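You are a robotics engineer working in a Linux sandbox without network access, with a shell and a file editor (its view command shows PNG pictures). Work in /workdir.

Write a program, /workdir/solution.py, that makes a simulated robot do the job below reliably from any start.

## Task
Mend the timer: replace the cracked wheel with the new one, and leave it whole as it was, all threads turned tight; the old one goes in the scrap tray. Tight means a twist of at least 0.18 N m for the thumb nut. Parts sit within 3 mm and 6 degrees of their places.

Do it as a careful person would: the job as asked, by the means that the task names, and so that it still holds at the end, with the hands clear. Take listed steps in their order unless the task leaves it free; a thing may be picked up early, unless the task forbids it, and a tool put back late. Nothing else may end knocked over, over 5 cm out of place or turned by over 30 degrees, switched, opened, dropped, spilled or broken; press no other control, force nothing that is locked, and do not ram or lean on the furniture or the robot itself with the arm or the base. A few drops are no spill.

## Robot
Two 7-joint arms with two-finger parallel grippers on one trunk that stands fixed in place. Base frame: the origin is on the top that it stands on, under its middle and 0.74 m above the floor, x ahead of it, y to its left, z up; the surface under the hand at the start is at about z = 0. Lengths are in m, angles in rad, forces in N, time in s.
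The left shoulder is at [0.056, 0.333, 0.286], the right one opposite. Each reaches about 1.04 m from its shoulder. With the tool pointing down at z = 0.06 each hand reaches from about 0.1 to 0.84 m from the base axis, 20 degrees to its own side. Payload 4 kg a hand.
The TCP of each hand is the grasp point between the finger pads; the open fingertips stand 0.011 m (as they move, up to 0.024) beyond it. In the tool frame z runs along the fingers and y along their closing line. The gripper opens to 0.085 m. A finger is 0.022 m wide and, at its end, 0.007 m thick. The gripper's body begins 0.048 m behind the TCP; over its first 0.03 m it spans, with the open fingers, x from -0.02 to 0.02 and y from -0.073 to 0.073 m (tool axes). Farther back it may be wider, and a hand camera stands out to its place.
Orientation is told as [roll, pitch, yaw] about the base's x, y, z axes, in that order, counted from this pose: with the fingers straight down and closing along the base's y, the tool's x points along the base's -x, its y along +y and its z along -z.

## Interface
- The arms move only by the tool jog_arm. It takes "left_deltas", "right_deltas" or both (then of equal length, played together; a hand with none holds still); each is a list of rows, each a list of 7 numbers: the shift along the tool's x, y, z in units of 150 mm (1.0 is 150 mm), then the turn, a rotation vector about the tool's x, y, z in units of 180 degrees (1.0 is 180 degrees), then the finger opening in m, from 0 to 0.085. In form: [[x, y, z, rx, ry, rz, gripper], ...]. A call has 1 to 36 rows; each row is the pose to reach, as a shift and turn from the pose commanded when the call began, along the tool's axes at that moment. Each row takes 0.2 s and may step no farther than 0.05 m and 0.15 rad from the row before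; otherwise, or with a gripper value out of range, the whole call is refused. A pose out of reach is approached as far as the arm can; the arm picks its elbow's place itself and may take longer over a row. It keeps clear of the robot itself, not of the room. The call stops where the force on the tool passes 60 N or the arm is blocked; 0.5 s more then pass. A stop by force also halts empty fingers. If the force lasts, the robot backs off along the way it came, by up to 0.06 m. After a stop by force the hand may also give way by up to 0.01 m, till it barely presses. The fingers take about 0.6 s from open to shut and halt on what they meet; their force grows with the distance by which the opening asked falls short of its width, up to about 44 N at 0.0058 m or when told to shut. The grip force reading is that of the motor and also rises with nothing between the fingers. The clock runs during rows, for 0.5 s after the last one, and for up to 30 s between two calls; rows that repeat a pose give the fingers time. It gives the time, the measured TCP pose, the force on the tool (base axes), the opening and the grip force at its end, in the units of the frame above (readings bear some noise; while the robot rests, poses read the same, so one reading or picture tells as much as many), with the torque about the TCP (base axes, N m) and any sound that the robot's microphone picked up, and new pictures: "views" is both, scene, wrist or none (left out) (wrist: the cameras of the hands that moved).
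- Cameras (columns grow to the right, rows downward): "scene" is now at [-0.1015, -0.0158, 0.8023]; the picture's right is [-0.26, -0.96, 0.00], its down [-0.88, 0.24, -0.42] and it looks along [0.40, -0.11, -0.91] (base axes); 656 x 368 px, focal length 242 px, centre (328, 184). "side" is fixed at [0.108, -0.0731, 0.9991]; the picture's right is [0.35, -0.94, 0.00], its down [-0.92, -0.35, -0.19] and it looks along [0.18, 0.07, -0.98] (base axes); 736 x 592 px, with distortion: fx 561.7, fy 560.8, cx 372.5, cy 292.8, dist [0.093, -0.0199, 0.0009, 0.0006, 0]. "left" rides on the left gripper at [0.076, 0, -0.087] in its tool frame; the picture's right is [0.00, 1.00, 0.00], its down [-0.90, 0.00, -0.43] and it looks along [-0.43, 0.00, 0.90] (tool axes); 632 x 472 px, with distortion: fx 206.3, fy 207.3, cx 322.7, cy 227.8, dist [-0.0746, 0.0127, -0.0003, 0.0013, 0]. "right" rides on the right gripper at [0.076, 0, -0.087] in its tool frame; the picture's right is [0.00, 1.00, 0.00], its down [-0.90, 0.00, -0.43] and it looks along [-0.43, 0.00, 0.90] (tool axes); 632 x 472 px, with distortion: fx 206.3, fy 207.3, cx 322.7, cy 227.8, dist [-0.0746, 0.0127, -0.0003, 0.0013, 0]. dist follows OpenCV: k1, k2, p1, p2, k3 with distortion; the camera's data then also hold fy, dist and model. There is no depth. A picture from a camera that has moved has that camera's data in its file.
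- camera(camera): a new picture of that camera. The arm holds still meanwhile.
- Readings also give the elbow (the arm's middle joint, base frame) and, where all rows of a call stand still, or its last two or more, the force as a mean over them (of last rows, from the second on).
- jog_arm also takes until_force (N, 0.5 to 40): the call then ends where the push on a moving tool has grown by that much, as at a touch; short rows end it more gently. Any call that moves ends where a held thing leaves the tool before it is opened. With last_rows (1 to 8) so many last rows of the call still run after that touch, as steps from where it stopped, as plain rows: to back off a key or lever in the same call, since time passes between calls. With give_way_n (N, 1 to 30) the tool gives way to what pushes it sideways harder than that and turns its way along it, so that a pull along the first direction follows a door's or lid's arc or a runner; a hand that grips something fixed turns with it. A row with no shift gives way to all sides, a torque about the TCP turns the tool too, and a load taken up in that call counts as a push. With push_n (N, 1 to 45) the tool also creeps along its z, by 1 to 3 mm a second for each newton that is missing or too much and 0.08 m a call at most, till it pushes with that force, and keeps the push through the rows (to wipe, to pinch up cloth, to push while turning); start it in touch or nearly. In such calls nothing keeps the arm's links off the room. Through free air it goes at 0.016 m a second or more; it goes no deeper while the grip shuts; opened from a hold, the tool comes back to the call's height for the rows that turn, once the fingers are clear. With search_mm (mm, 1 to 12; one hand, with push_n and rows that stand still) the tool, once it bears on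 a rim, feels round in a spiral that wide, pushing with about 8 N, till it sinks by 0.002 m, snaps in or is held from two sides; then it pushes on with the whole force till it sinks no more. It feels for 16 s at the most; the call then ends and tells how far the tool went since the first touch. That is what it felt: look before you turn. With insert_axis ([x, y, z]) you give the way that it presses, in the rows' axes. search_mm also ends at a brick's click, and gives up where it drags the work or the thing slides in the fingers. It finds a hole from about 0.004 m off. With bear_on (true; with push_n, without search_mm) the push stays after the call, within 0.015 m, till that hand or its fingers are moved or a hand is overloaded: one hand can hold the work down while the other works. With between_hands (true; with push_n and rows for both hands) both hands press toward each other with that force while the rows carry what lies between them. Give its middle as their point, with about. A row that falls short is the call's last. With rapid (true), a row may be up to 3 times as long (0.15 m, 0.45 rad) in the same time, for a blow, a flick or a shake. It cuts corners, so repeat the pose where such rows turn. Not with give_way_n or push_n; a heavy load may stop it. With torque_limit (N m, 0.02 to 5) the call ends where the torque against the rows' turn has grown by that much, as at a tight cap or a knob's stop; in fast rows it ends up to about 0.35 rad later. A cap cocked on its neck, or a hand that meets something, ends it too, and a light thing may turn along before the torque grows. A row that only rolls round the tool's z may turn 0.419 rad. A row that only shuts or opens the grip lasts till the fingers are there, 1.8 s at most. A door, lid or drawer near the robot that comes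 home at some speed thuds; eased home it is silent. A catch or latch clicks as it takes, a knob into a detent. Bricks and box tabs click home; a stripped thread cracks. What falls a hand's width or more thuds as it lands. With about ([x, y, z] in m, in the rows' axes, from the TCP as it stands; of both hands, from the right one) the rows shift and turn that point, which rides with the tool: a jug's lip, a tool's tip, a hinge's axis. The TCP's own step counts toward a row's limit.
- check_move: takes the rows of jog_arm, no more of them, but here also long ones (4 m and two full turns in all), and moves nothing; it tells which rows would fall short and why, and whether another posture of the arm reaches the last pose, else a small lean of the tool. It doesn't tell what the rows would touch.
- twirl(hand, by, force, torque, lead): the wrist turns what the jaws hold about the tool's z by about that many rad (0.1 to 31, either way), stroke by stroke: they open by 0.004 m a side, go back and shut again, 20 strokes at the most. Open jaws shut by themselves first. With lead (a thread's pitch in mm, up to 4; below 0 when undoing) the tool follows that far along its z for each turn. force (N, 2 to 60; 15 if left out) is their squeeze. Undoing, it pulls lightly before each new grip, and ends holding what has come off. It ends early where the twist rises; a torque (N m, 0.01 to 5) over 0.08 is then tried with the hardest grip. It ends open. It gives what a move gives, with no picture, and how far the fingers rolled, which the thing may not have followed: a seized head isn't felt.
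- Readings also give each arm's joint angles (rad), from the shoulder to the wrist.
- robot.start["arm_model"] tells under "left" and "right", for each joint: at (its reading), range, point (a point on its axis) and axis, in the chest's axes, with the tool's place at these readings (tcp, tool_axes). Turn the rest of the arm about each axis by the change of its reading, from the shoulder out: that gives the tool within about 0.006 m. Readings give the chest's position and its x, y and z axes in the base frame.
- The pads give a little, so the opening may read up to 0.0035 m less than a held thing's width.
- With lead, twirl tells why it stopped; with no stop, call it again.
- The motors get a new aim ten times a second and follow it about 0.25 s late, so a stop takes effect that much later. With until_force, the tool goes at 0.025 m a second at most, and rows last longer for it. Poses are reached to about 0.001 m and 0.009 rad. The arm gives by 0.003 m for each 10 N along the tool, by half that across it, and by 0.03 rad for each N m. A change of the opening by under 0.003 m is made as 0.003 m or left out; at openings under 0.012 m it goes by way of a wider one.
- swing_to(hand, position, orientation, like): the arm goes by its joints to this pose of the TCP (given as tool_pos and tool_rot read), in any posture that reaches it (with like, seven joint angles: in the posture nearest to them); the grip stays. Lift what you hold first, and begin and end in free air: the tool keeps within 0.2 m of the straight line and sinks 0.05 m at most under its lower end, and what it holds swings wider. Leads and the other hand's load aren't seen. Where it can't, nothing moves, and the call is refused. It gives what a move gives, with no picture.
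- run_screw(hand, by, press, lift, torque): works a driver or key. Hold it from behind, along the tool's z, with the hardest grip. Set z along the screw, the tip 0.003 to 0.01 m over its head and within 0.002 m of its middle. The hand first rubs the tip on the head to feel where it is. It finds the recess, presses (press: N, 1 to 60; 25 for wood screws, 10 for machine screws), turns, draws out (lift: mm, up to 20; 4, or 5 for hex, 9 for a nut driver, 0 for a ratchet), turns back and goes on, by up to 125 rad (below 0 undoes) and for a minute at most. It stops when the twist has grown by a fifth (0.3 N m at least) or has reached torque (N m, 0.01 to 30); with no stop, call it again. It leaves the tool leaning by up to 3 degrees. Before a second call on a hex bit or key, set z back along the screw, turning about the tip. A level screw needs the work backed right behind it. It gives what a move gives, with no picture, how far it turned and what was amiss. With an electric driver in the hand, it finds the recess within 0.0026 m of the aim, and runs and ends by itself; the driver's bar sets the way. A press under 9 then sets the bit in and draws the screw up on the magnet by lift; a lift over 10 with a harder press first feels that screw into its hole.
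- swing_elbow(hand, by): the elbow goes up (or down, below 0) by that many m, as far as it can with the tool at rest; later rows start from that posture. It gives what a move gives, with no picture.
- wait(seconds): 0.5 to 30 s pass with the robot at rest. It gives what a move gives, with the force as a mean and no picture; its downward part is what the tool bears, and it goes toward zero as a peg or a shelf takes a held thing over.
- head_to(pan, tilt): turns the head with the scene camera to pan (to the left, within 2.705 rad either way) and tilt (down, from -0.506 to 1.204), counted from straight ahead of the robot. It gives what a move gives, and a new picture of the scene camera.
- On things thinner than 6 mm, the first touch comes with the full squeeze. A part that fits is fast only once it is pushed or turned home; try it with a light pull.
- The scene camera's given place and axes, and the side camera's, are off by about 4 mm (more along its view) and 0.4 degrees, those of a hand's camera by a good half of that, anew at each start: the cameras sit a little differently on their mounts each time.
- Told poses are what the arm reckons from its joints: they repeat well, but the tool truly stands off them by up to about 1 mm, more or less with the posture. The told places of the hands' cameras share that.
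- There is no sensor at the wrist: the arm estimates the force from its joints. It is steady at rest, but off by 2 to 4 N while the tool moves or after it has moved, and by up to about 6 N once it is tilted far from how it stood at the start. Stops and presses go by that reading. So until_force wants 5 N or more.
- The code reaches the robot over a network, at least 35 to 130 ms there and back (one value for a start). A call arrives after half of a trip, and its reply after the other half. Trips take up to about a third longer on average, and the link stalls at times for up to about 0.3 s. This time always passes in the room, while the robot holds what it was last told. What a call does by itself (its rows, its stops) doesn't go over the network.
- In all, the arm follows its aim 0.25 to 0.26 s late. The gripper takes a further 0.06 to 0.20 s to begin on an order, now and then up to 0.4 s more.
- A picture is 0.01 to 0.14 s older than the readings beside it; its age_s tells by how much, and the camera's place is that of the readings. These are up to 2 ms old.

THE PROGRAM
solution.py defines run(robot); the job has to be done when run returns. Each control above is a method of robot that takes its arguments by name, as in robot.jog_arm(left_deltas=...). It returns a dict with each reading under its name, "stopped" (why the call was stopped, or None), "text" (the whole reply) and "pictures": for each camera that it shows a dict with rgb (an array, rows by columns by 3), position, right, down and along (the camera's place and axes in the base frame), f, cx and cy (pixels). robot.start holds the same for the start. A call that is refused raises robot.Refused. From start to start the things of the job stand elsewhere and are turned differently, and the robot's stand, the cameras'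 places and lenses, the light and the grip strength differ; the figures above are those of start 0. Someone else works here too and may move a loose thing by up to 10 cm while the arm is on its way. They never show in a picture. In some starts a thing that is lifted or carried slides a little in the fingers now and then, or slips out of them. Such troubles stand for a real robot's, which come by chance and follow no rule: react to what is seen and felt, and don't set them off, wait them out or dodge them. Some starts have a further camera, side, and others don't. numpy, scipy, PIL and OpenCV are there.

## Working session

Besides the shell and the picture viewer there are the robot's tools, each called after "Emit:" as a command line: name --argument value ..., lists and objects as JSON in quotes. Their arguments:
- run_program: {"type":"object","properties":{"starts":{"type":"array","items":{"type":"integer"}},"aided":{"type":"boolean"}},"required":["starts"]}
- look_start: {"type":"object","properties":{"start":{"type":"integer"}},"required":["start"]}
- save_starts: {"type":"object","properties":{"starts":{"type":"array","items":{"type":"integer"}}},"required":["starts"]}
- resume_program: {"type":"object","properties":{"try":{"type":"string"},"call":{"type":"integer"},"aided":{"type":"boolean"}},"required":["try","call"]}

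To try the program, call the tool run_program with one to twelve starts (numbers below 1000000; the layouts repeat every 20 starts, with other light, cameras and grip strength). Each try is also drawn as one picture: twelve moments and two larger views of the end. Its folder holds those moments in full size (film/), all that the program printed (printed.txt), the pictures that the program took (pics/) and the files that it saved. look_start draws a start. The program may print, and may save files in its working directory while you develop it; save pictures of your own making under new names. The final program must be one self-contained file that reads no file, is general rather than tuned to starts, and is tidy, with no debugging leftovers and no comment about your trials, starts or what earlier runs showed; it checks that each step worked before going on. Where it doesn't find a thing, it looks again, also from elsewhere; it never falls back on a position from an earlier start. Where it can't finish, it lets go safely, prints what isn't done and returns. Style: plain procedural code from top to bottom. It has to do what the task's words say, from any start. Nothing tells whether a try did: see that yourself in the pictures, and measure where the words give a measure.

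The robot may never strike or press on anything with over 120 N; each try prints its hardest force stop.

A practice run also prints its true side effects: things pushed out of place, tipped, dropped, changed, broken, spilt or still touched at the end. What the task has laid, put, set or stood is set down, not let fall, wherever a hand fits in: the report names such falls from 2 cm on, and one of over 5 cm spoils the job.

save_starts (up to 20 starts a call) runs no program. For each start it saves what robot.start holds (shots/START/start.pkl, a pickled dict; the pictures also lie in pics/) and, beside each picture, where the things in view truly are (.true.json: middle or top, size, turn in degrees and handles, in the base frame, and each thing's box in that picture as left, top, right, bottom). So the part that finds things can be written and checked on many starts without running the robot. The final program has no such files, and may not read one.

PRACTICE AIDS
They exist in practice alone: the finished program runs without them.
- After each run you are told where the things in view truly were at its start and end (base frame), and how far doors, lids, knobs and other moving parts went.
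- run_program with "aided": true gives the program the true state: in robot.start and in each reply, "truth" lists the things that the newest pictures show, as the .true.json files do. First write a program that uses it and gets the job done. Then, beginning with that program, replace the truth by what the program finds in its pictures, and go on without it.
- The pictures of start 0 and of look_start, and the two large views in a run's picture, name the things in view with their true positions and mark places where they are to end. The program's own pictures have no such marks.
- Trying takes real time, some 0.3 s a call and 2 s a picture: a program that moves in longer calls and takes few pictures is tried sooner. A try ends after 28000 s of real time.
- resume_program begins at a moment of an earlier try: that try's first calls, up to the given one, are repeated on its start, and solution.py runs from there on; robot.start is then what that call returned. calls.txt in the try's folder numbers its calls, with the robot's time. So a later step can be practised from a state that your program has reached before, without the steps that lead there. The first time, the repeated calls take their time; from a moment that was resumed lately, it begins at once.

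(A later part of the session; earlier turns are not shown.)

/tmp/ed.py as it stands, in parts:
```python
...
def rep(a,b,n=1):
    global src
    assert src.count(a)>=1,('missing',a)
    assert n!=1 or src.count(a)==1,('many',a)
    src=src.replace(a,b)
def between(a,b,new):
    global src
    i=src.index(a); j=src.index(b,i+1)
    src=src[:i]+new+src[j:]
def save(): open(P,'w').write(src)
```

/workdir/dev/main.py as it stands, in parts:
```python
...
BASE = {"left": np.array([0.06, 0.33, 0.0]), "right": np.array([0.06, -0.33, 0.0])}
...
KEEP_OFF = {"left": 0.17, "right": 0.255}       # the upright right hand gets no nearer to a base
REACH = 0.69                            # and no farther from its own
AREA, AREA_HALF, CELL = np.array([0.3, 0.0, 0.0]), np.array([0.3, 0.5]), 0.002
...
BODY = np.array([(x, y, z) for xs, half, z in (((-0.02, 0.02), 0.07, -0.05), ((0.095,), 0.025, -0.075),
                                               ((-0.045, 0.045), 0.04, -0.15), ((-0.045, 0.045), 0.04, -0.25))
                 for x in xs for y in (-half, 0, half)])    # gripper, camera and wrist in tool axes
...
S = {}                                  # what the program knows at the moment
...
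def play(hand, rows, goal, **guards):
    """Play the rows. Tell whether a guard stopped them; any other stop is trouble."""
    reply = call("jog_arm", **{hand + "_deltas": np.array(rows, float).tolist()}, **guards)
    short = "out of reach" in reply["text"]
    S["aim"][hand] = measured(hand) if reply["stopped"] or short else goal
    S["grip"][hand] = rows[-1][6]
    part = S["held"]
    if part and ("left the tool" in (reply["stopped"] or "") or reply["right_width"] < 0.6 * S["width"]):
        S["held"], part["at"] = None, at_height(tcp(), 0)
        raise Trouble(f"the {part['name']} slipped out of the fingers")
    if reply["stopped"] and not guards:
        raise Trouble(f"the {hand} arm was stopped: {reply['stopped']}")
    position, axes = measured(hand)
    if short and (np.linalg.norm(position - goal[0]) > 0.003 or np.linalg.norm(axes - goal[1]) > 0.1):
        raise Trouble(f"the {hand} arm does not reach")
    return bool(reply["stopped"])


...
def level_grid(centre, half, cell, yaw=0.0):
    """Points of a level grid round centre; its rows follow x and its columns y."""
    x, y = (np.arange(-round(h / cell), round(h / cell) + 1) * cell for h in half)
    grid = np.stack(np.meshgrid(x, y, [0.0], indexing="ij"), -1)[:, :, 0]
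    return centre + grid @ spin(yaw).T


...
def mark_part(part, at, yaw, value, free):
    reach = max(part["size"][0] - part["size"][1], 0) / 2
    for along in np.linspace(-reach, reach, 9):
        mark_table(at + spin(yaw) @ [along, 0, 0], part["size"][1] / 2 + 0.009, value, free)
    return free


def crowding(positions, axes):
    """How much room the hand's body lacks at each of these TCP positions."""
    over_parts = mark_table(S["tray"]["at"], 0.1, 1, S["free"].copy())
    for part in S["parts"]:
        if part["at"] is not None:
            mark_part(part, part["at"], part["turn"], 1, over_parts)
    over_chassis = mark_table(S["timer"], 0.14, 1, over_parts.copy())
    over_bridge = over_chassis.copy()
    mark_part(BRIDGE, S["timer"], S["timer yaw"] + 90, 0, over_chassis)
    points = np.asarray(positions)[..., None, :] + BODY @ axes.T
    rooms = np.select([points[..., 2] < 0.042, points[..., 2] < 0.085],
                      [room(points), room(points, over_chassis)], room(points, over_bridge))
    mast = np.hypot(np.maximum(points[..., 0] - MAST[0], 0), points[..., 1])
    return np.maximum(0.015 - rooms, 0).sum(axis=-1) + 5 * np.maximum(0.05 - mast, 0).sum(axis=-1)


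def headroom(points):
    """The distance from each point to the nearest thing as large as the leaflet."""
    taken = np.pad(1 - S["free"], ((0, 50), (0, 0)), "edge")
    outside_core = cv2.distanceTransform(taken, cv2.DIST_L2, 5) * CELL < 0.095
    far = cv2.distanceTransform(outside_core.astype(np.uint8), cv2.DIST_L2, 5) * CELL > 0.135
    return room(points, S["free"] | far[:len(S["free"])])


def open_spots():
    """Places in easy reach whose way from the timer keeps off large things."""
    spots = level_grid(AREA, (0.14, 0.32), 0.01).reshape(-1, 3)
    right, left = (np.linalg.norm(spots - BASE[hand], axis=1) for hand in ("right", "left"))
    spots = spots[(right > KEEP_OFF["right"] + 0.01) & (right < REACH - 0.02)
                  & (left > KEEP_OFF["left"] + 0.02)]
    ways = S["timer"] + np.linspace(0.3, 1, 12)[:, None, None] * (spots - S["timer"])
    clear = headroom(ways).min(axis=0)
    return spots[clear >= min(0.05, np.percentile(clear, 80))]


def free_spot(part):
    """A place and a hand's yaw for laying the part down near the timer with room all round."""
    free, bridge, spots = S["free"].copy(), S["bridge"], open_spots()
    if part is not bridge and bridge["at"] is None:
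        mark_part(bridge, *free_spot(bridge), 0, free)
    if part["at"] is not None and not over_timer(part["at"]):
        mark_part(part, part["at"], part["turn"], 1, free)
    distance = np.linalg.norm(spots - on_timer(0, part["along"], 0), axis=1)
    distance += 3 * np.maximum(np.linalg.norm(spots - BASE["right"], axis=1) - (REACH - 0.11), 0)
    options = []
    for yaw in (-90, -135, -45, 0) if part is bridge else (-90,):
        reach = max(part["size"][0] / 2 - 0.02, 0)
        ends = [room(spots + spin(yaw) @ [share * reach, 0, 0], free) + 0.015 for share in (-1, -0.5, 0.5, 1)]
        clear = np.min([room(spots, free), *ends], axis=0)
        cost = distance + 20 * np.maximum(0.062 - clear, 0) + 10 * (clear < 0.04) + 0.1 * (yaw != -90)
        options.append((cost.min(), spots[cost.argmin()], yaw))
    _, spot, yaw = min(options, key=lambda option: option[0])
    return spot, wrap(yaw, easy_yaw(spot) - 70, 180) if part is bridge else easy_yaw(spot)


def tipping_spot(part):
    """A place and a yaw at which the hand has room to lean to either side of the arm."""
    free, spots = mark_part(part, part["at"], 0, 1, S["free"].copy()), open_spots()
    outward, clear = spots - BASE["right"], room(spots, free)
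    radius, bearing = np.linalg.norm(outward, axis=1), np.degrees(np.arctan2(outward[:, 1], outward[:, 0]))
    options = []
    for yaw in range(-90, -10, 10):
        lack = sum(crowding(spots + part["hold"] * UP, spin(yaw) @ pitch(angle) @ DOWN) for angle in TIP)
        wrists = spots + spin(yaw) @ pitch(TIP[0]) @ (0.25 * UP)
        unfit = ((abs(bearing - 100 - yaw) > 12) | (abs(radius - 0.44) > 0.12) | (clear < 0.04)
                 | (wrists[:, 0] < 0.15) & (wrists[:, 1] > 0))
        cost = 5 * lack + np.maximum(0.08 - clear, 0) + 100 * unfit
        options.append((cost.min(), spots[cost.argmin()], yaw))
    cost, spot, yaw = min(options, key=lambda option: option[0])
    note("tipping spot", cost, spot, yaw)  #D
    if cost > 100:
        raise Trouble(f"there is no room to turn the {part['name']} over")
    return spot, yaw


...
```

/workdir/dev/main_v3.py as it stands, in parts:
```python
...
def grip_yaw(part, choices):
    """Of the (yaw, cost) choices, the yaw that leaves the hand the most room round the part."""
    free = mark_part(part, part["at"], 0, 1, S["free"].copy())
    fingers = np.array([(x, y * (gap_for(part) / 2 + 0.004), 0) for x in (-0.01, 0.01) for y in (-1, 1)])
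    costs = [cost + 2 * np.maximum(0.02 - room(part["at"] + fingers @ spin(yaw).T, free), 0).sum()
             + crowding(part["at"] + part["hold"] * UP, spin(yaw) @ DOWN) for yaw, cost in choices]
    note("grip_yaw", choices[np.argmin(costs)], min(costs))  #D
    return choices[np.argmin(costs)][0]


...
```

```bash
cd /workdir && sed -n 960,1510p dev/main.py
```

```text
    take(part, offset)


def drag_clear(part):
    """Slide a part away from what it lies against, with the shut fingertips pressed on it."""
    at = part["at"]
    turns = part["turn"] + np.array([-90, 90]) if part is S["bridge"] else range(0, 360, 30)
    around = level_grid(at, [part["size"][1] / 2 + 0.016] * 2, 0.004)
    way = min((spin(turn) @ [0.03, 0, 0] for turn in turns),
              key=lambda way: 10 * heights(around + way, part).mean() - room(at + way))
    yaw = wrap(heading(way), easy_yaw(at) - 70, 180)
    lean_for(at, yaw)
    go(at_height(at, CARRY), yaw, 0.0)
    if not lower(part["hold"] - 0.002, 0.003):
        raise Trouble(f"the {part['name']} is not where it was seen")
    go(aim() - 0.001 * UP)
    go(aim() + way, step=0.004)
    S["tried"].clear()
    let_go()


def tip_over(part, spot, yaw):
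    """Set the held part down with the hand leaning, so that it comes to lie on its next side."""
    go(at_height(spot, aim()[2]), yaw)
    S["lean"] = pitch(TIP[1])
    put_down(part, spot, yaw)
    go(aim())


def stand_on_edge(part):
    """Tip the held part onto its edge. Its turn is then the yaw at which a second tip turns it over."""
    spot, yaw = tipping_spot(part)
    put_down(part, spot, yaw)
    S["lean"] = pitch(TIP[0])
    grab(part, yaw)
    tip_over(part, spot, yaw)
    part["turn"] = yaw


def lay_on_face(bridge):
    """Stand the bridge, held by its faces, on the table and push it over.

    It has slid off the timer's middle, so the face that looks away from there is to come up.
    """
    side = np.sign((S["timer"] - bridge["at"]) @ measured()[1][:, 1])
    spot, yaw = free_spot(bridge)
    way = spin(yaw) @ [0, 0.04 * side, 0]
    put_down(bridge, spot - way / 2, yaw, anyhow=True)
    go(at_height(bridge["at"], CARRY), grip=gap_for(bridge))
    lower(0.048)
    go(aim() + way, step=0.005)
    rise()


def lay_out(part, lies):
    """Bring a part that does not lie flat and free a step nearer to that."""
    at, easy = part["at"], easy_yaw(part["at"])
    if part is S["bridge"]:
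        choices = [(wrap(part["turn"], easy - 70, 180), offset, abs(offset) / 4)
                   for offset in np.linspace(-0.08, 0.08, 17)]
    elif lies == "on edge":
        choices = [(wrap(part["turn"] + turn, -70, 180), 0.0, turn / 1000) for turn in (0, 90)]
    elif apart(within_reach(at), at) > 0.008:
        base = BASE["left"] if apart(at, BASE["left"]) < KEEP_OFF["left"] else BASE["right"]
        choices = [(max(wrap(heading(base - at) + turn, -150, 360), -230), 0.0, abs(turn) / 1000)
                   for turn in (-30, 0, 30)]
    else:
        choices = [(easy - turn, 0.0, abs(turn - 90) / 5000) for turn in range(0, 181, 15)]
    yaw, offset, hindered = best_grip(part, choices)
    if hindered > 0.6 * part["height"] and at[2] < 0.02 and lies != "on edge":
        drag_clear(part)
        return
    lean_for(at + spin(yaw) @ [offset, 0, 0], yaw)
    grab(part, yaw, offset)
    if part is S["bridge"] and S["width"] < 2 * part["height"]:
        lay_on_face(part)
    elif lies == "upside down":
        stand_on_edge(part)
    elif lies == "on edge" and S["now"]["right_width"] > 0.85 * part["size"][1]:
        tip_over(part, *tipping_spot(part))
    elif lies == "on edge" and wrap(part["skew"], 0, 360) < 0:
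        put_down(part, free_spot(part)[0], -100)        # facing so that the next tip is not a tip back
    else:
        put_down(part, *free_spot(part))


def fitting_grips(part):
    """The grips on a part that lies flat with which it can be set into the timer."""
    easy = easy_yaw(part["at"])
    if part is S["bridge"]:
        return [(wrap(part["turn"], easy - 70, 180), 0.0, 0.0)]
    if part["colour"] != "orange":
        return [(easy - turn, 0.0, turn / 5000) for turn in range(0, 181, 15)]
    grips = [(wrap(part["turn"] + skew, -90, 180) + turned, 0.0, abs(skew) / 2000 + abs(turned) / 18000)
             for skew in range(-30, 31, 5) for turned in (-180, 0, 180)]
    return [grip for grip in grips if -225 < grip[0] < easy + 40]


def lay_flat(part):
    """Get a loose part to lie flat and free. Give the yaw to take it by; None if it is on its pin."""
    for _ in range(7):
        lies = locate(part)
        note("LIES", part["name"], lies, part["at"])  #D
        if lies == "on its pin":
            return None
        if lies == "flat":
            yaw, _, hindered = best_grip(part, fitting_grips(part))
            if hindered < 0.003:
                return yaw
        lay_out(part, lies)
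    raise Trouble(f"the {part['name']} can not be got to lie flat and free")


def fetch(part):
    """Find a loose part and pick it up, unless it is on its pin. Tell whether it is held."""
    yaw = lay_flat(part)
    if yaw is None:
        return False
    part["skew"] = wrap(yaw - part["turn"], *((-120, 360) if part["colour"] == "black" else (0, 180)))
    S["tried"].append((part["at"], yaw))
    reach_for(part, part["at"], yaw)
    close_on(part)
    S["tried"].clear()
    position, axes = measured()
    take(part, (part["at"] - position) @ axes[:, 0])
    mark_part(part, part["at"], part["turn"], 1, S["free"])
    rise()
    return True


def put_down(part, spot, yaw, anyhow=False):
    """Carry the held part to a spot and set it down there; with anyhow, also on something else."""
    mark_table(spot, 0.015, 0, S["free"])
    go(at_height(spot, aim()[2]) + spin(yaw) @ [S["offset"], 0, 0], yaw)
    if not (lower(spot[2] + part["hold"] + 0.008) or lower(spot[2] + part["hold"] - 0.014, 0.0015)):
        raise Trouble(f"the {part['name']} found nothing to stand on")
    note("put down at", round(tcp()[2] - part["hold"], 4))  #D
    if tcp()[2] > spot[2] + part["hold"] + 0.024 and not anyhow:
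        raise Trouble(f"something lies where the {part['name']} was to go")
    part["at"], part["turn"] = np.array(spot), yaw - part["skew"]
    let_go()


# ---------------------------------------------------------------- taking apart

def hold_timer():
    """Press the left hand's shut fingers on the bridge, leaning away from the knob."""
    axes = spin(S["timer yaw"] + 45) @ pitch(45) @ spin(-45) @ DOWN
    place = on_timer(0, 0.043, 0.06) - 0.024 * axes[:, 2]
    move("left", place + [0.02, 0.1, 0.22], DOWN, 0.0)
    S["left out"] = [(place + 0.02 * UP, axes), (place + 0.1 * UP, axes), S["aim"]["left"]]
    move("left", place + 0.1 * UP, axes)
    move("left", place + 0.012 * UP, axes, step=0.01)
    move("left", place - 0.01 * UP, axes, step=0.002, until_force=6)
    for _ in range(12):
        if push("left") > 28:
            break
        move("left", S["aim"]["left"][0] - 0.002 * UP, axes)
    if push("left") < 28 or abs(measured("left")[0][2] - place[2]) > 0.005:
        raise Trouble("the left hand does not bear on the bridge")


def withdraw_left():
    """Take the left hand back along the way that it came, with the right one out of its way."""
    if S["left out"]:
        go(on_timer(0, -0.12, 0.125))
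    while S["left out"]:
        move("left", *S["left out"].pop(0), step=0.015)
    if apart(S["aim"]["left"][0], REST["left"]) > 0.01:
        move("left", at_height(S["aim"]["left"][0], REST["left"][2]), DOWN)
        move("left", REST["left"], DOWN)


def slide_timer(knob, goal):
    """Slide the timer over the table by its knob until its middle is at goal."""
    for _ in range(3):
        if apart(S["timer"], goal) < 0.004:
            return
        reach_for(knob, seat_of(knob), wrap(heading(goal - S["timer"]) + 90, -60, 180))
        close_on(knob)
        for _ in range(6):
            if apart(tcp(), goal) < 0.0015 or apart(aim(), tcp()) > 0.025:
                break
            go(aim() + at_height(goal - tcp(), 0), step=0.003)
        S["timer"] = at_height(tcp(), 0)
        go(at_height(tcp(), aim()[2]), step=0.003)
        let_go()
        check_timer()
    raise Trouble("the timer does not slide")


def bring_within_reach(knob):
    """Slide the timer a little if its left nut is too near the left arm's base."""
    nut = on_timer(0, STUD, 0)
    shift = within_reach(nut) - nut
    if np.linalg.norm(shift) > 0.01:
        S.setdefault("stood at", S["timer"])
        slide_timer(knob, S["timer"] + shift)


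def pull_off(knob):
    """Pull the knob off its arbor while the left hand holds the timer down."""
    yaw = knob["yaw"] + S["timer yaw"]
    go(on_timer(0, -0.12, 0.18), yaw, gap_for(knob))
    hold_timer()
    go(on_timer(0, 0, 0.14))
    line_up(seat_of(knob) + knob["hold"] * UP, yaw)
    close_on(knob)
    knob["at"], start = seat_of(knob), tcp()[2]
    while not (heard("pop") or tcp()[2] > start + 0.008 and push() > -8):
        if push() < -50 or aim()[2] > start + 0.035:
            go(at_height(aim(), start), step=0.003)
            raise Trouble("the knob does not come off")
        go(aim() + 0.002 * UP)
    take(knob)
    go(at_height(aim(), 0.125), step=0.012)
    withdraw_left()


def comes_free(nut):
    """Lift the gripped nut lightly. Tell whether it follows; if so, it counts as held."""
    nut["at"], start, height = seat_of(nut), aim(), tcp()[2]
    go(start + 0.005 * UP)
    if tcp()[2] > height + 0.0025 and push() > -8:
        take(nut)
        return True
    go(start)
    return False


def unscrew(nut):
    """Turn a nut back, stroke by stroke, until it follows a light lift."""
    reach_for(nut, seat_of(nut), STROKE[1])
    for stroke in range(18):
        roll(STROKE[0], 0.0, rise=LEAD if stroke < 10 else 0.0)
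        check_grip(nut)
        if stroke >= 9 and comes_free(nut):
            return
        roll(STROKE[1], gap_for(nut))
    raise Trouble(f"the {nut['name']} does not come off")


def lift_off(part):
    reach_for(part, seat_of(part), part["yaw"] + S["timer yaw"])
    close_on(part)
    part["at"] = seat_of(part)
    take(part)


def view_tray():
    """Bring the tray's pose up to date from close by. Give the last picture."""
    for _ in range(3):
        expected = S["tray"]["at"]
        view = within_reach(at_height(expected, CARRY + 0.02) + [0.04, 0, 0])
        go(view, easy_yaw(view), rest=1)
        picture = look()
        found = trays(picture)
        if not found:
            break
        S["tray"] = min(found, key=lambda blob: apart(blob["at"], expected))
        note("tray", S["tray"])  #D
        if apart(S["tray"]["at"], expected) < 0.012:
            return picture
    raise Trouble("the scrap tray is not where it was")


def in_tray(wheel):
    """Tell whether the wheel is seen to lie in the tray."""
    found = patches(view_tray(), wheel, TRAY_FLOOR + wheel["height"] / 2)
    offsets = [spin(-S["tray"]["yaw"]) @ (blob["at"] - S["tray"]["at"]) for blob in found]
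    note("in tray", offsets)  #D
    return any(np.all(abs(offset[:2]) < (TRAY_SIZE - wheel["size"]) / 2 + 0.004) for offset in offsets)


def take_out(part, loosen):
    """Get hold of a part that is to come out of the timer, wherever it is by now."""
    if part["at"] is None or not fetch(part):
        check_timer()
        part["skew"] = 0.0
        loosen(part)
        rise()


def remove(part, loosen):
    """Take a part out of the timer and lay it on the table."""
    next(overviews(S["timer"]))
    take_out(part, loosen)
    put_down(part, *free_spot(part))


def scrap(wheel):
    """Take the cracked wheel out and set it down in the scrap tray."""
    find_tray()
    if S["failures"] > 1 and in_tray(wheel):
        return
    take_out(wheel, lift_off)
    view_tray()
    spot = at_height(S["tray"]["at"], TRAY_FLOOR)
    yaw = wrap(S["tray"]["yaw"] + 90, easy_yaw(spot) - 70, 180)
    lean_for(spot, yaw)
    put_down(wheel, spot, yaw)
    if not in_tray(wheel):
        raise Trouble("the cracked wheel is not seen in the tray")


# ---------------------------------------------------------------- putting together

def insert(part, yaw):
    """Lower the held part onto its pin. It may have slid down a little in the fingers."""
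    check_timer()
    home = seat_of(part) + spin(yaw) @ [S["offset"], 0, part["hold"]]
    highest = home[2] + max(part["slack"] + 0.002, 0.0075)
    go(at_height(home, CARRY), yaw)
    line_up(home + (part["entry"] + 0.006) * UP, yaw)
    lower(home[2] - 0.003, 0.002)
    note("lowered", part["name"], (tcp() - home) * 1e3)  #D
    if tcp()[2] > highest:
        play("right", [[0.0] * 7] * 3, S["aim"]["right"], push_n=10, search_mm=4)
        S["aim"]["right"] = measured()
        lower(home[2] - 0.003, 0.002)
        note("searched", part["name"], (tcp() - home) * 1e3)  #D
    if tcp()[2] > highest:
        raise Trouble(f"the {part['name']} did not go onto its pin")
    part["at"], S["held"] = None, None


def seen_height(part):
    """How far the part is seen to stand over its seat. If it is not on its pin, it counts as loose."""
    height = height_on_pin(part)
    if height is None:
        part["at"] = seat_of(part)
        raise Trouble(f"the {part['name']} is not seen in its place")
    return height


def set_on(part):
    """Set a loose part on its pin, turned as the timer had it."""
    if part["at"] is not None and fetch(part):
        insert(part, np.clip(S["timer yaw"] + part["yaw"] + part["skew"], STROKE[1], 60))
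        let_go()
    else:
        check_timer()


def fit_wheel(wheel):
    """Set the new wheel on the arbor, and turn it until its lines run along the timer."""
    set_on(wheel)
    for _ in range(5):
        seen_height(wheel)
        yaw = S["timer yaw"] + wheel["yaw"]
        askew = np.clip(wrap(wheel["turn"] - yaw, 0, 180), -24, 24)
        if abs(askew) < 3:
            return
        reach_for(wheel, seat_of(wheel), yaw + askew / 2)
        close_on(wheel)
        go(aim(), yaw - askew / 2)
        let_go()
    raise Trouble("the new wheel does not turn into line")


def fit_bridge(bridge, wheel):
    """Set the bridge on its studs. After a mishap, see first that the wheel is still in line."""
    if S["failures"] and bridge["at"] is not None and lay_flat(bridge) is not None:
        fit_wheel(wheel)
    set_on(bridge)
    seen_height(bridge)


def check_thread(nut):
    """A gripped nut that is down on the bridge and still lifts off is upside down: tip it over."""
    if comes_free(nut):
        rise()
        stand_on_edge(nut)
        raise Trouble(f"the {nut['name']} takes no hold on the thread, as when it is upside down")


def tighten(nut):
    """Turn a nut that is nearly down until it is tight."""
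    home = seat_of(nut) + (nut["hold"] + 0.0005) * UP
    for _ in range(5):
        go(aim(), np.mean(STROKE), gap_for(nut))
        go(home)
        reply = call("twirl", hand="right", by=9.0, force=25, torque=TIGHT, lead=1.0)
        S["aim"]["right"] = measured()
        if "torque asked" in (reply["stopped"] or ""):
            return
    go(home, STROKE[0], gap_for(nut))
    close_on(nut)
    check_thread(nut)
    raise Trouble(f"the {nut['name']} does not get tight")


def screw_on(nut):
    """Set a nut on its stud, run it down in long strokes and turn it tight."""
    if nut["at"] is not None and fetch(nut):
        insert(nut, STROKE[0])
        if tcp()[2] < nut["seat"] + nut["hold"] + 0.004:
            check_thread(nut)
        if apart(tcp(), seat_of(nut)) > 0.0015:
            go(aim(), grip=gap_for(nut))
            go(at_height(seat_of(nut), aim()[2]))
    else:
        check_timer()
        reach_for(nut, seat_of(nut) + max(seen_height(nut), 0) * UP, STROKE[0])
    home, z = seat_of(nut) + nut["hold"] * UP, tcp()[2]
    while z > home[2] + 0.0015:
        z -= LEAD
        resisted = roll(STROKE[1], 0.0, rise=z - aim()[2], step=17, torque_limit=0.4)
        check_grip(nut)
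        roll(STROKE[0], gap_for(nut))
        go(at_height(home, z), STROKE[0])
        if resisted:
            break
    tighten(nut)
    rise()
    if abs(seen_height(nut)) > 0.002:
        raise Trouble(f"the {nut['name']} is not down on the bridge")
    nut["at"] = None


def press_on(knob):
    """Set the knob on the arbor and press it home with the shut fingertips."""
    set_on(knob)
    top = seat_of(knob) + 0.046 * UP
    go(at_height(top, CARRY + 0.01), grip=0.0)
    if not lower(top[2] - 0.004, 0.002):
        knob["at"] = seat_of(knob)
        raise Trouble("the knob is not on its arbor")
    while not heard("snap"):
        if push() > 52 or aim()[2] < top[2] - 0.035:
            raise Trouble("the knob does not snap home")
        go(aim() - 0.0015 * UP)
    note("snapped", push(), tcp())  #D
    go(at_height(top, CARRY + 0.01), step=0.004)


def slide_back(knob):
    if "stood at" in S:
        check_timer()
        slide_timer(knob, S["stood at"])


# ---------------------------------------------------------------- the job

def make_safe():
    """Leave both hands empty and clear of the work, with anything held laid on the table."""
    for attempt in range(4):
        try:
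            if attempt:
                S["lean"] = np.eye(3)
            if attempt > 1 and aim()[2] < CARRY - 0.001:
                go(aim() + 0.03 * UP + 0.05 * at_height(REST["right"] - aim(), 0), step=0.005)
            if S["held"]:
                rise()
            else:
                let_go()
            withdraw_left()
            if S["held"]:
                S["lean"] = np.eye(3)
                put_down(S["held"], *free_spot(S["held"]), anyhow=attempt > 0)
            if S["failures"] > 1:
                rest_right()
            return
        except (Trouble, S["robot"].Refused) as trouble:
            print(trouble)


def take_posture(hand):
    """Swing an arm into its working posture, with the hand at its place of rest."""
    call("swing_to", hand=hand, position=list(REST[hand]), orientation=[0.0] * 3, like=list(POSTURE[hand]))
    S["aim"][hand] = measured(hand)


def rest_right():
    """Take the right hand up and away, by its joints if the straight way fails."""
    try:
        go(within_reach(at_height(aim(), REST["right"][2])))
        go(REST["right"], 0, OPEN)
    except Trouble:
        if tcp()[2] < CARRY + 0.05:
            raise
    take_posture("right")


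def get_ready():
    for hand in REST:
        position = S["aim"][hand][0]
        move(hand, [position[0] - 0.04, position[1], max(position[2], 0.35)], DOWN)
    move("left", REST["left"], DOWN)
    take_posture("left")
    call("head_to", pan=0.0, tilt=1.15)


def begin(robot):
    """Note the robot's state and the parts of the job."""
    knob = dict(KNOB, name="knob", along=0.0)
    nuts = [dict(NUT, name="right nut", along=-STUD), dict(NUT, name="left nut", along=STUD)]
    bridge = dict(BRIDGE, name="bridge", along=0.0)
    old = dict(WHEEL, name="cracked wheel", colour="yellow", along=0.0)
    new = dict(WHEEL, name="new wheel", colour="orange", along=0.0)
    S.clear()
    S.update(robot=robot, now=robot.start, held=None, lean=np.eye(3), tray={}, bridge=bridge,
             parts=[knob, *nuts, bridge, old, new], failures=0, tried=[], mistaken=[])
    S["left out"] = []
    S["aim"] = {hand: measured(hand) for hand in REST}
    S["grip"] = {hand: OPEN for hand in REST}
    for part in S["parts"]:
        part.update(at=None, turn=0.0, skew=0.0)        # at is None while it is in the timer
    new["at"] = AREA
    return S["parts"]


def run(robot):
    knob, right_nut, left_nut, bridge, old, new = begin(robot)
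    steps = [("raise the hands", get_ready),
             ("find the timer", study_timer),
             ("find the scrap tray", find_tray),
             ("find the new wheel", find_new_wheel, new),
             ("bring the timer within reach", bring_within_reach, knob),
             ("take the knob off", remove, knob, pull_off),
             ("take the right nut off", remove, right_nut, unscrew),
             ("take the left nut off", remove, left_nut, unscrew),
             ("take the bridge off", remove, bridge, lift_off),
             ("put the cracked wheel in the scrap tray", scrap, old),
             ("fit the new wheel", fit_wheel, new),
             ("fit the bridge", fit_bridge, bridge, new),
             ("screw the left nut on", screw_on, left_nut),
             ("screw the right nut on", screw_on, right_nut),
             ("press the knob on", press_on, knob),
             ("slide the timer back", slide_back, knob)]
    while steps and S["failures"] < 10 and not S["held"]:
        name, step, *arguments = steps[0]
        note("=====", name)  #D
        try:
            step(*arguments)
            steps, S["failures"], S["mistaken"] = steps[1:], 0, []
        except (Trouble, robot.Refused) as trouble:
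            print(f"{name}: {trouble}")
            note("!!!!!", trouble)  #D
            S["failures"] += 1
            make_safe()
    try:
        if S["held"]:
            lower(0.015)
        let_go()
        rest_right()
    except (Trouble, robot.Refused) as trouble:
        print(trouble)
    print("Not done: " + "; ".join(step[0] for step in steps) if steps else "The timer is mended.")
```

```bash
cd /workdir && cat /tmp/ed.py; echo ------; cat /tmp/off.py; echo ------; cat /tmp/d4.py; echo ------; cat dev/t_chaos2.py; echo -----; cat dev/harness.py; echo; cat dev/build; ls; ls tries 2>/dev/null | tail -20
```

```text
P='/workdir/dev/main.py'
src=open(P).read()
def rep(a,b,n=1):
    global src
    assert src.count(a)>=1,('missing',a)
    assert n!=1 or src.count(a)==1,('many',a)
    src=src.replace(a,b)
def between(a,b,new):
    global src
    i=src.index(a); j=src.index(b,i+1)
    src=src[:i]+new+src[j:]
def save(): open(P,'w').write(src)
------
import sys, glob, json, numpy as np, cv2
from PIL import Image
np.set_printoptions(precision=3,suppress=True,linewidth=200)
G={'note':lambda *a:print('   note',*a)}
exec(open('/workdir/dev/main.py').read(),G)
S=G['S']
def load(run,n):
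    p=f'/workdir/runs/{run}/pics/{n}_right'
    j=json.load(open(p+'.json'))
    d={k:(np.array(v) if isinstance(v,list) else v) for k,v in j.items()}
    d['rgb']=np.array(Image.open(p+'.png').convert('RGB'))
    return G['with_colours'](d)
------
exec(open('/tmp/off.py').read())
globals().update({k:v for k,v in G.items() if not k.startswith('__')})
class R: start=None
S.update(parts=[],failures=0,timer=np.array([0.19,0.1,0]),tray=dict(at=np.array([0.13,-0.142,0.03]),yaw=-149.0)); S['timer yaw']=0.0
knob=dict(KNOB,at=np.array([0.1075,-0.021,0]),turn=0.0,along=0); new=dict(WHEEL,at=np.array([0.257,-0.088,0]),turn=0.0,along=0)
S['parts']=[knob,new]
grid=level_grid(AREA,AREA_HALF,CELL); ims=[]
for n in ('073','075','078','080','083'):
    pic=load('033_start76',n); print(n,pic['position'])
    if pic['position'][2]<0.3: continue
    table=cv2.medianBlur((sample(pic,'table',grid)>0.5).astype(np.uint8),5)
    S['free']=np.where(sample(pic,'view',grid)>0.99,table,S.get('free',table))
    print(tipping_spot(knob))
    im=np.clip(sample(pic,'rgb',grid),0,255).astype(np.uint8).copy(); im[S['free']==0]//=2
    for p in open_spots():
        c=np.round((p[:2]-AREA[:2]+AREA_HALF)/CELL).astype(int); im[c[0],c[1]]=(255,0,0)
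    ims.append(im)
Image.fromarray(np.vstack([np.hstack(ims[:2]),np.hstack(ims[-2:])])).resize((1700,1020)).save('/tmp/m.png')
------
_job = _run
_go = go
C = {}
def go(position, yaw=None, grip=None, **options):
    part = S["held"]
    if part and C["drops"].get(part["name"]) and apart(position, aim()) > 0.04 and not options.get("until_force"):
        share = C["rng"].random()
        where = aim() + share * (np.array(position) - aim())
        if C["rng"].random() < (0.7 if apart(where, S["timer"]) < 0.11 else 0.25):
            C["drops"][part["name"]] -= 1
            y = hand_yaw() if yaw is None else yaw
            _go(where, hand_yaw() + share * (y - hand_yaw()))
            note("FORCED DROP", part["name"], tcp())
            S["robot"].jog_arm(right_deltas=[[0, 0, 0, 0, 0, 0, min(S["width"] + 0.008, 0.085)]])
            return _go(aim(), None, 0.0)
    return _go(position, yaw, grip, **options)
def _run(robot):
    C["rng"] = np.random.default_rng(int(np.asarray(robot.start["pictures"]["right"]["rgb"]).sum()))
    C["drops"] = {n: 1 for n in ["knob", "left nut", "right nut", "new wheel", "bridge", "cracked wheel"]}
    _job(robot)
_print = print
def print(*text, **more):
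    if more or "slipped out" not in str(text): _print(*text, **more)
-----


# ---- dev harness
np.set_printoptions(precision=4, suppress=True, linewidth=220)
def note(*a):
    with open("log.txt", "a") as f: print("   ", *a, file=f)
_run = run
class Spy:
    def __init__(s, r): s.r, s.start, s.Refused, s.n, s.last = r, r.start, r.Refused, 0, {}
    def __getattr__(s, name):
        def f(**kw):
            s.n += 1
            r = getattr(s.r, name)(**kw)
            out = f"#{s.n} {name}"
            if name != "camera" and "t" in r:
                h = "left" if "left_deltas" in kw else "right"
                rows = kw.get(h + "_deltas", [])
                out = f"#{s.n} {name[:4]} {h[0]}{len(rows)} t{r['t']} {r[h+'_tool_pos']} {r[h+'_tool_rot']} F{r[h+'_contact_force']} Mz {r[h+'_moment'][2]} w {r[h+'_width']} q{np.round(r[h+'_joint angles'],1)[[0,1,3,6]]} " + " ".join(k for k in kw if k not in ("left_deltas", "right_deltas", "seconds"))
                if r["stopped"]: out += " STOP " + r["stopped"][:60]
                out += " ".join(" >>" + l for l in r["text"].split("\n") if not l.startswith(("t:", "left_", "left joints", "chest", "head", "right_", "right joints", "stopped", "stops so")) and l != r["stopped"])
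            for i, t in enumerate(r.get("truth") or []):
                if "centre" not in t: continue
                v = (t["centre"], t["yaw"], t["tilt"])
                if v not in s.last.setdefault(t["name"], []):
                    s.last[t["name"]] = (s.last[t["name"]] + [v])[-2 if t["name"] == "thumb nut" else -1:]
                    out += f"\n        TRUE {t['name']} {v}"
            with open("log.txt", "a") as fh: print(out, file=fh)
            return r
        return f
def run(robot):
    import traceback
    try: _run(Spy(robot))
    except Exception: print(traceback.format_exc())

#!/bin/bash
cd /workdir
if [ "$1" = final ]; then grep -v '#D$' dev/main.py > solution.py; else cat dev/main.py dev/harness.py $1 > solution.py; fi
python -m py_compile solution.py && wc -l solution.py
__pycache__
dev
pics
runs
shots
solution.py
start0
v
```

```bash
cd /workdir && ls runs | tail -25; grep -n "TRUE\|!!!!!\|=====\|FORCED\|LIES\|tipping\|blocked" runs/033_start76/log.txt | sed -n 1,90p | cut -c1-220; cat runs/033_start76/printed.txt | cut -c1-300
```

```text
030_start112
030_start113
030_start114
030_start115
030_start117
030_start118
030_start119
031_start117
032_start120
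032_start121
032_start122
032_start123
032_start124
032_start125
032_start126
032_start127
032_start128
032_start136
032_start137
033_start62
033_start72
033_start73
033_start74
033_start76
033_start77
1:    ===== raise the hands
3:        TRUE timer bridge ([0.19, 0.1, 0.05], -90.0, 0)
4:        TRUE ratchet gear ([0.19, 0.145, 0.037], -90.0, 0)
5:        TRUE new wheel ([0.257, -0.088, 0.007], 93.0, 0)
6:        TRUE timer gear ([0.19, 0.053, 0.037], -90.0, 0)
7:        TRUE thumb nut ([0.19, 0.18, 0.061], -90.0, 0)
8:        TRUE thumb nut ([0.19, 0.02, 0.061], -90.0, 0)
9:        TRUE winding knob ([0.19, 0.1, 0.066], -90.0, 0)
10:        TRUE cracked wheel ([0.19, 0.1, 0.037], -90.0, 0)
11:        TRUE leaflet ([0.447, 0.069, 0.133], -105.0, 0)
12:        TRUE token timer chassis ([0.19, 0.1, 0.034], -90.0, 0)
13:        TRUE scrap tray ([0.13, -0.142, 0.015], -149.0, 0)
16:        TRUE repairs book ([0.55, 0.62, 0.007], -10.0, 0)
19:    ===== find the timer
60:    ===== find the scrap tray
64:    ===== find the new wheel
67:    ===== bring the timer within reach
68:    ===== take the knob off
100:        TRUE winding knob ([0.188, 0.101, 0.076], -90.0, 0)
102:        TRUE winding knob ([0.189, 0.1, 0.109], -90.0, 1)
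104:        TRUE winding knob ([0.189, 0.008, 0.108], -91.0, 1)
105:    FORCED DROP knob [0.1887 0.0089 0.1247]
107:        TRUE winding knob ([0.109, -0.022, 0.011], -130.0, 180)
109:    !!!!! the knob slipped out of the fingers
117:    ===== take the knob off
144:    LIES knob upside down [ 0.1075 -0.0209  0.    ]
150:        TRUE winding knob ([0.108, -0.021, 0.011], -131.0, 180)
153:        TRUE winding knob ([0.108, -0.021, 0.042], -131.0, 180)
155:        TRUE winding knob ([0.108, -0.021, 0.127], -131.0, 180)
156:    tipping spot 1.0376681750640273 [0.29 0.17 0.  ] -40
158:        TRUE winding knob ([0.29, 0.17, 0.126], -66.0, 180)
160:        TRUE winding knob ([0.29, 0.17, 0.021], -66.0, 180)
162:        TRUE winding knob ([0.29, 0.17, 0.011], -66.0, 180)
164:        TRUE winding knob ([0.291, 0.17, 0.011], -66.0, 180)
172:        TRUE winding knob ([0.29, 0.169, 0.011], -66.0, 180)
175:        TRUE winding knob ([0.291, 0.169, 0.041], -66.0, 180)
177:        TRUE winding knob ([0.29, 0.168, 0.126], -66.0, 180)
179:        TRUE winding knob ([0.295, 0.165, 0.126], -66.0, 180)
181:        TRUE winding knob ([0.279, 0.179, 0.132], -120.0, 95)
182:#99 jog_ r21 t158.0 [0.2945, 0.1748, 0.1376] [0.079, 0.95, -0.639] F[-0.3, 1.9, -0.7] Mz 0.33 w 0.0351 q[0.2 1.2 1.5 1.7] until_force STOP stopped in row 6 (right hand): the arm was blocked (forearm  >>the right fore
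183:        TRUE winding knob ([0.284, 0.184, 0.129], -118.0, 95)
184:#100 jog_ r36 t160.4 [0.3006, 0.1782, 0.1338] [0.129, 0.932, -0.602] F[0.4, 1.5, -0.4] Mz 0.4 w 0.0351 q[0.2 1.2 1.5 1.7] until_force STOP stopped in row 10 (right hand): the arm was blocked (forearm >>the right fore
185:        TRUE winding knob ([0.291, 0.187, 0.125], -115.0, 96)
186:#101 jog_ r36 t162.9 [0.3047, 0.1819, 0.1326] [0.173, 0.922, -0.567] F[-0.2, 1.8, -1.1] Mz 0.35 w 0.0351 q[0.2 1.2 1.5 1.7] until_force STOP stopped in row 10 (right hand): the arm was blocked (forearm >>the right fo
187:        TRUE winding knob ([0.295, 0.191, 0.123], -113.0, 97)
188:        TRUE leaflet ([0.448, 0.071, 0.133], -105.0, 0)
189:#102 jog_ r36 t165.3 [0.3079, 0.1844, 0.1312] [0.194, 0.913, -0.546] F[-0.1, 2.8, -0.4] Mz 0.48 w 0.0351 q[0.2 1.2 1.5 1.7] until_force STOP stopped in row 10 (right hand): the arm was blocked (forearm >>the right fo
190:        TRUE winding knob ([0.298, 0.193, 0.122], -112.0, 97)
191:        TRUE leaflet ([0.45, 0.073, 0.133], -105.0, 0)
192:#103 jog_ r36 t167.7 [0.3102, 0.186, 0.1305] [0.216, 0.908, -0.525] F[0.1, 2.8, -0.8] Mz 0.36 w 0.0351 q[0.2 1.2 1.5 1.7] until_force STOP stopped in row 10 (right hand): the arm was blocked (forearm >>the right fore
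193:        TRUE winding knob ([0.301, 0.195, 0.121], -110.0, 97)
194:#104 jog_ r36 t170.3 [0.3134, 0.1886, 0.1297] [0.243, 0.901, -0.51] F[0.0, 1.9, -0.8] Mz 0.34 w 0.0351 q[0.2 1.2 1.5 1.7] until_force STOP stopped in row 10 (right hand): the arm was blocked (forearm >>the right fore
195:        TRUE winding knob ([0.304, 0.198, 0.121], -109.0, 98)
196:#105 jog_ r36 t172.8 [0.3153, 0.19, 0.129] [0.258, 0.894, -0.496] F[-0.5, 2.2, -0.1] Mz 0.19 w 0.0351 q[0.2 1.2 1.5 1.7] until_force STOP stopped in row 11 (right hand): the arm was blocked (forearm >>the right forea
197:        TRUE winding knob ([0.306, 0.199, 0.12], -107.0, 98)
198:        TRUE leaflet ([0.451, 0.074, 0.133], -105.0, 0)
199:#106 jog_ r36 t175.4 [0.3166, 0.1913, 0.1286] [0.269, 0.89, -0.489] F[-0.6, 1.8, 1.0] Mz 0.27 w 0.0351 q[0.2 1.2 1.5 1.7] until_force STOP stopped in row 10 (right hand): the arm was blocked (forearm >>the right fore
200:        TRUE winding knob ([0.307, 0.201, 0.119], -107.0, 98)
202:    !!!!! something lies where the knob was to go
204:        TRUE winding knob ([0.31, 0.169, 0.113], -30.0, 150)
206:        TRUE winding knob ([0.309, 0.17, 0.018], -30.0, 150)
208:        TRUE winding knob ([0.309, 0.169, 0.017], -30.0, 150)
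210:        TRUE winding knob ([0.309, 0.17, 0.017], -30.0, 150)
213:        TRUE winding knob ([0.298, 0.17, 0.011], -22.0, 180)
217:        TRUE porch mug ([0.55, -0.45, 0.048], 50.0, 0)
219:    ===== take the knob off
239:    LIES knob upside down [0.2967 0.1702 0.    ]
245:        TRUE winding knob ([0.298, 0.169, 0.011], -22.0, 180)
247:        TRUE winding knob ([0.298, 0.17, 0.011], -22.0, 180)
249:        TRUE winding knob ([0.299, 0.17, 0.042], -19.0, 180)
251:        TRUE winding knob ([0.298, 0.17, 0.127], -19.0, 180)
252:    tipping spot 1.0390620157122612 [0.3  0.17 0.  ] -40
254:        TRUE winding knob ([0.301, 0.17, 0.127], -44.0, 180)
256:        TRUE winding knob ([0.302, 0.169, 0.022], -44.0, 180)
258:        TRUE winding knob ([0.302, 0.169, 0.012], -44.0, 180)
262:        TRUE winding knob ([0.301, 0.169, 0.011], -43.0, 180)
268:        TRUE winding knob ([0.301, 0.17, 0.011], -43.0, 180)
270:        TRUE winding knob ([0.301, 0.169, 0.011], -43.0, 180)
272:        TRUE winding knob ([0.301, 0.17, 0.041], -43.0, 180)
274:        TRUE winding knob ([0.301, 0.169, 0.126], -43.0, 180)
276:        TRUE winding knob ([0.306, 0.166, 0.126], -43.0, 180)
278:        TRUE winding knob ([0.29, 0.179, 0.131], -72.0, 95)
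279:#149 jog_ r21 t256.5 [0.3121, 0.1769, 0.1302] [0.073, 0.939, -0.648] F[1.3, 1.8, 0.1] Mz 0.37 w 0.0349 q[0.2 1.1 1.4 1.9] until_force STOP stopped in row 8 (right hand): the arm was blocked (forearm  >>the right fore
280:        TRUE winding knob ([0.302, 0.186, 0.121], -43.0, 96)
281:        TRUE leaflet ([0.45, 0.074, 0.133], -105.0, 0)
282:#150 jog_ r36 t259.9 [0.3273, 0.1791, 0.1367] [0.131, 0.93, -0.6] F[-0.6, 1.7, -0.2] Mz 0.17 w 0.0349 q[0.2 1.1 1.4 1.9] until_force STOP stopped in row 11 (right hand): the arm was blocked (forearm >>the right forea
283:        TRUE winding knob ([0.317, 0.188, 0.128], -25.0, 96)
284:        TRUE leaflet ([0.449, 0.073, 0.133], -105.0, 0)
286:    !!!!! something lies where the knob was to go
288:        TRUE winding knob ([0.309, 0.139, 0.12], -3.0, 150)
take the knob off: something lies where the knob was to go
take the knob off: something lies where the knob was to go
take the knob off: the right arm does not reach
take the knob off: something lies where the knob was to go
take the knob off: something lies where the knob was to go
take the knob off: something lies where the knob was to go
take the knob off: something lies where the knob was to go
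take the knob off: something lies where the knob was to go
take the knob off: something lies where the knob was to go
Not done: take the knob off; take the right nut off; take the left nut off; take the bridge off; put the cracked wheel in the scrap tray; fit the new wheel; fit the bridge; screw the left nut on; screw the right nut on; press the knob on; slide the timer back
```

```bash
cd /workdir && python /tmp/d4.py
```

```text
073 [0.174 0.101 0.407]
   note tipping spot 1.059249578975141 [0.29 0.17 0.  ] -40
(array([0.29, 0.17, 0.  ]), -40)
075 [0.173 0.009 0.406]
   note tipping spot 0.40706196799874306 [ 0.38 -0.31  0.  ] -90
(array([ 0.38, -0.31,  0.  ]), -90)
078 [0.274 0.    0.407]
   note tipping spot 1.0280309645459056 [0.29 0.18 0.  ] -30
(array([0.29, 0.18, 0.  ]), -30)
080 [ 0.303 -0.119  0.406]
   note tipping spot 1.1410930193960667 [0.29 0.18 0.  ] -40
(array([0.29, 0.18, 0.  ]), -40)
083 [0.253 0.181 0.407]
   note tipping spot 1.027637212537229 [0.29 0.18 0.  ] -30
(array([0.29, 0.18, 0.  ]), -30)
```

View /tmp/m.png

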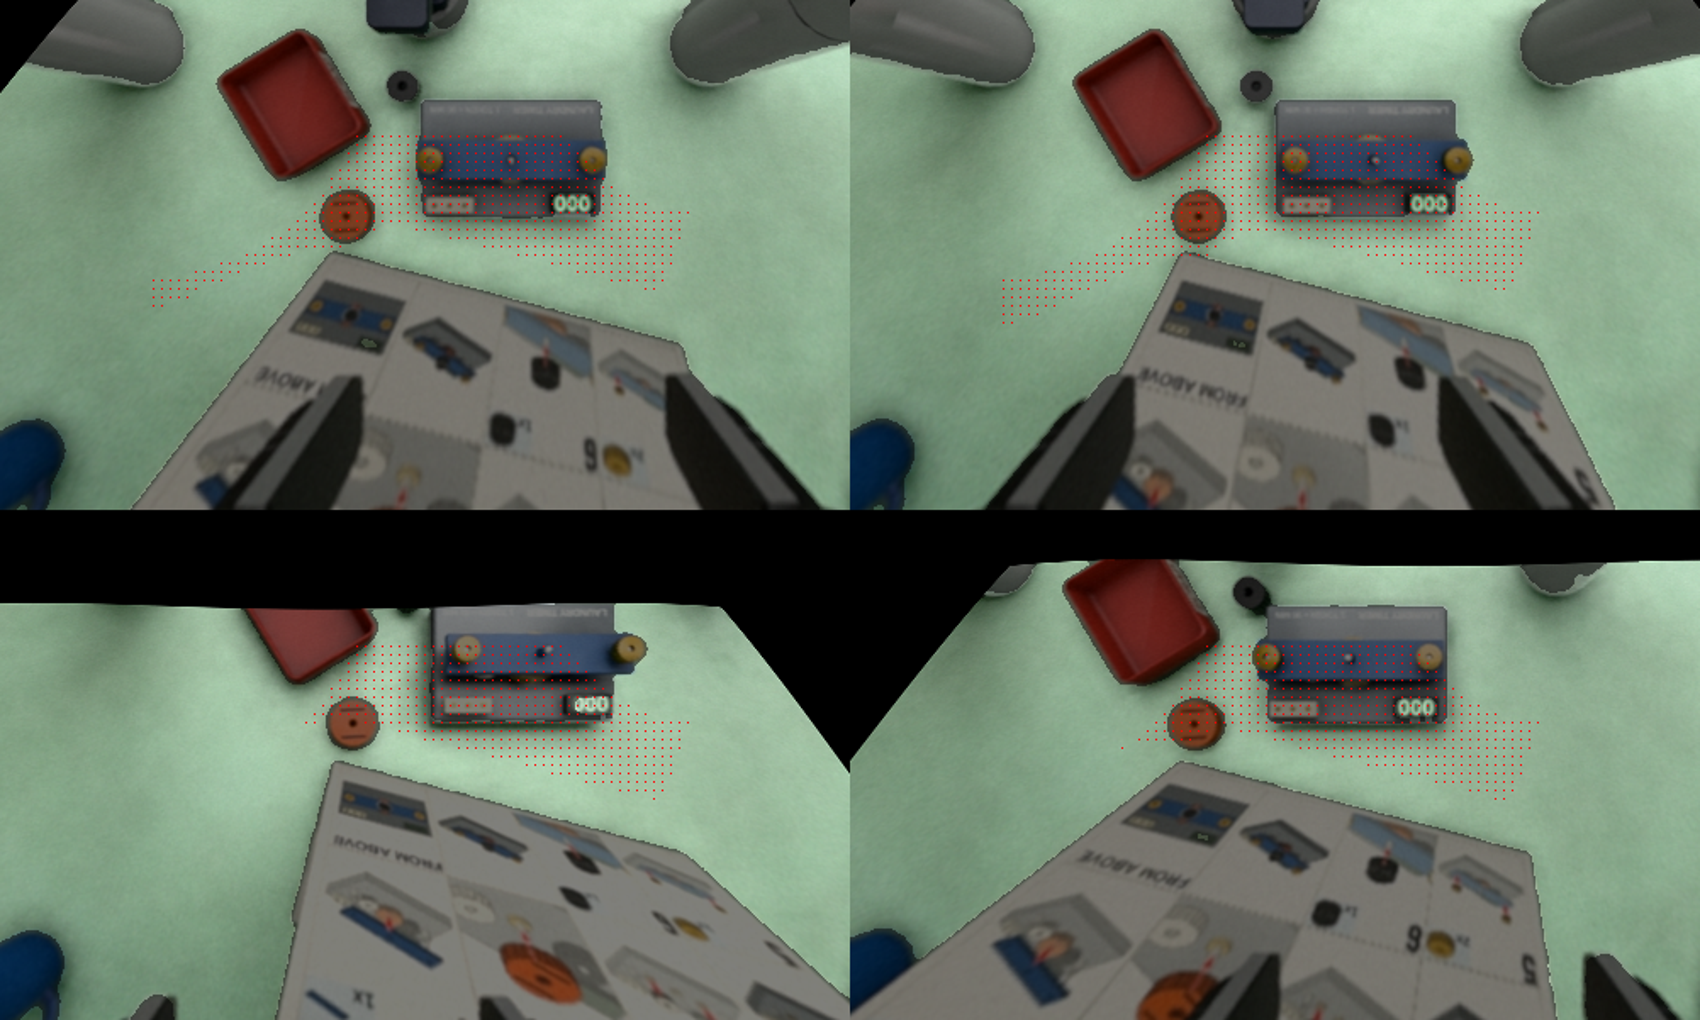

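```bash
cd /workdir && cat > /tmp/e.py <<'EOF'
exec(open('/tmp/ed.py').read())
rep('''    if reply["stopped"] and not guards:
''','''    if reply["stopped"] and (not guards or "arm was blocked" in reply["stopped"]):
''')
between('def open_spots():','def free_spot(part):','''def open_spots(margin):
    """Places in easy reach whose way from the timer keeps off large things, and by how much."""
    spots = level_grid(AREA, (0.14, 0.32), 0.01).reshape(-1, 3)
    right, left = (np.linalg.norm(spots - BASE[hand], axis=1) for hand in ("right", "left"))
    spots = spots[(right > KEEP_OFF["right"] + 0.01) & (right < REACH - 0.02)
                  & (left > KEEP_OFF["left"] + 0.02)]
    ways = S["timer"] + np.linspace(0.3, 1, 12)[:, None, None] * (spots - S["timer"])
    clear = headroom(ways).min(axis=0)
    wide = clear >= min(margin, np.percentile(clear, 80))
    return spots[wide], clear[wide]


''')
rep('S["free"].copy(), S["bridge"], open_spots()','S["free"].copy(), S["bridge"], open_spots(0.05)[0]')
rep('''    free, spots = mark_part(part, part["at"], 0, 1, S["free"].copy()), open_spots()
''','''    free = mark_part(part, part["at"], 0, 1, S["free"].copy())
    spots, way = open_spots(0.01)
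''')
rep('cost = 5 * lack + np.maximum(0.08 - clear, 0) + 100 * unfit','cost = 5 * (lack + np.maximum(0.05 - way, 0)) + np.maximum(0.08 - clear, 0) + 100 * unfit')
rep('''    points = np.asarray(positions)[..., None, :] + BODY @ axes.T
''','''    points = np.asarray(positions)[..., None, :] + BODY @ axes.T
    points[..., 1] = np.maximum(points[..., 1], 0.02 - AREA_HALF[1])
''')
save()
EOF
python /tmp/e.py && sed -i 's/for p in open_spots():/for p in open_spots(0.01)[0]:/' /tmp/d4.py && python /tmp/d4.py; grep -h "arm was blocked" runs/033_start76/calls.txt | head -2 | cut -c1-400; grep -o "the arm was blocked.\{0,260\}" runs/033_start76/log.txt | head -2; grep -l "arm was blocked" runs/*/log.txt runs/*/calls.txt
```

```text
073 [0.174 0.101 0.407]
   note tipping spot 0.3492170386016369 [ 0.38 -0.32  0.  ] -90
(array([ 0.38, -0.32,  0.  ]), -90)
075 [0.173 0.009 0.406]
   note tipping spot 0.139999995008111 [ 0.38 -0.32  0.  ] -90
(array([ 0.38, -0.32,  0.  ]), -90)
078 [0.274 0.    0.407]
   note tipping spot 1.0280309645459056 [0.29 0.18 0.  ] -30
(array([0.29, 0.18, 0.  ]), -30)
080 [ 0.303 -0.119  0.406]
   note tipping spot 0.1950000086799264 [ 0.38 -0.32  0.  ] -90
(array([ 0.38, -0.32,  0.  ]), -90)
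083 [0.253 0.181 0.407]
   note tipping spot 1.027637212537229 [0.29 0.18 0.  ] -30
(array([0.29, 0.18, 0.  ]), -30)
the arm was blocked (forearm  >>the right forearm leant on something, up to 69 N  >>hardest press of base, trunk or arm so far: 68 N
the arm was blocked (forearm >>the right forearm leant on something, up to 71 N  >>hardest press of base, trunk or arm so far: 70 N
runs/013_start15/log.txt
runs/033_start76/log.txt
```

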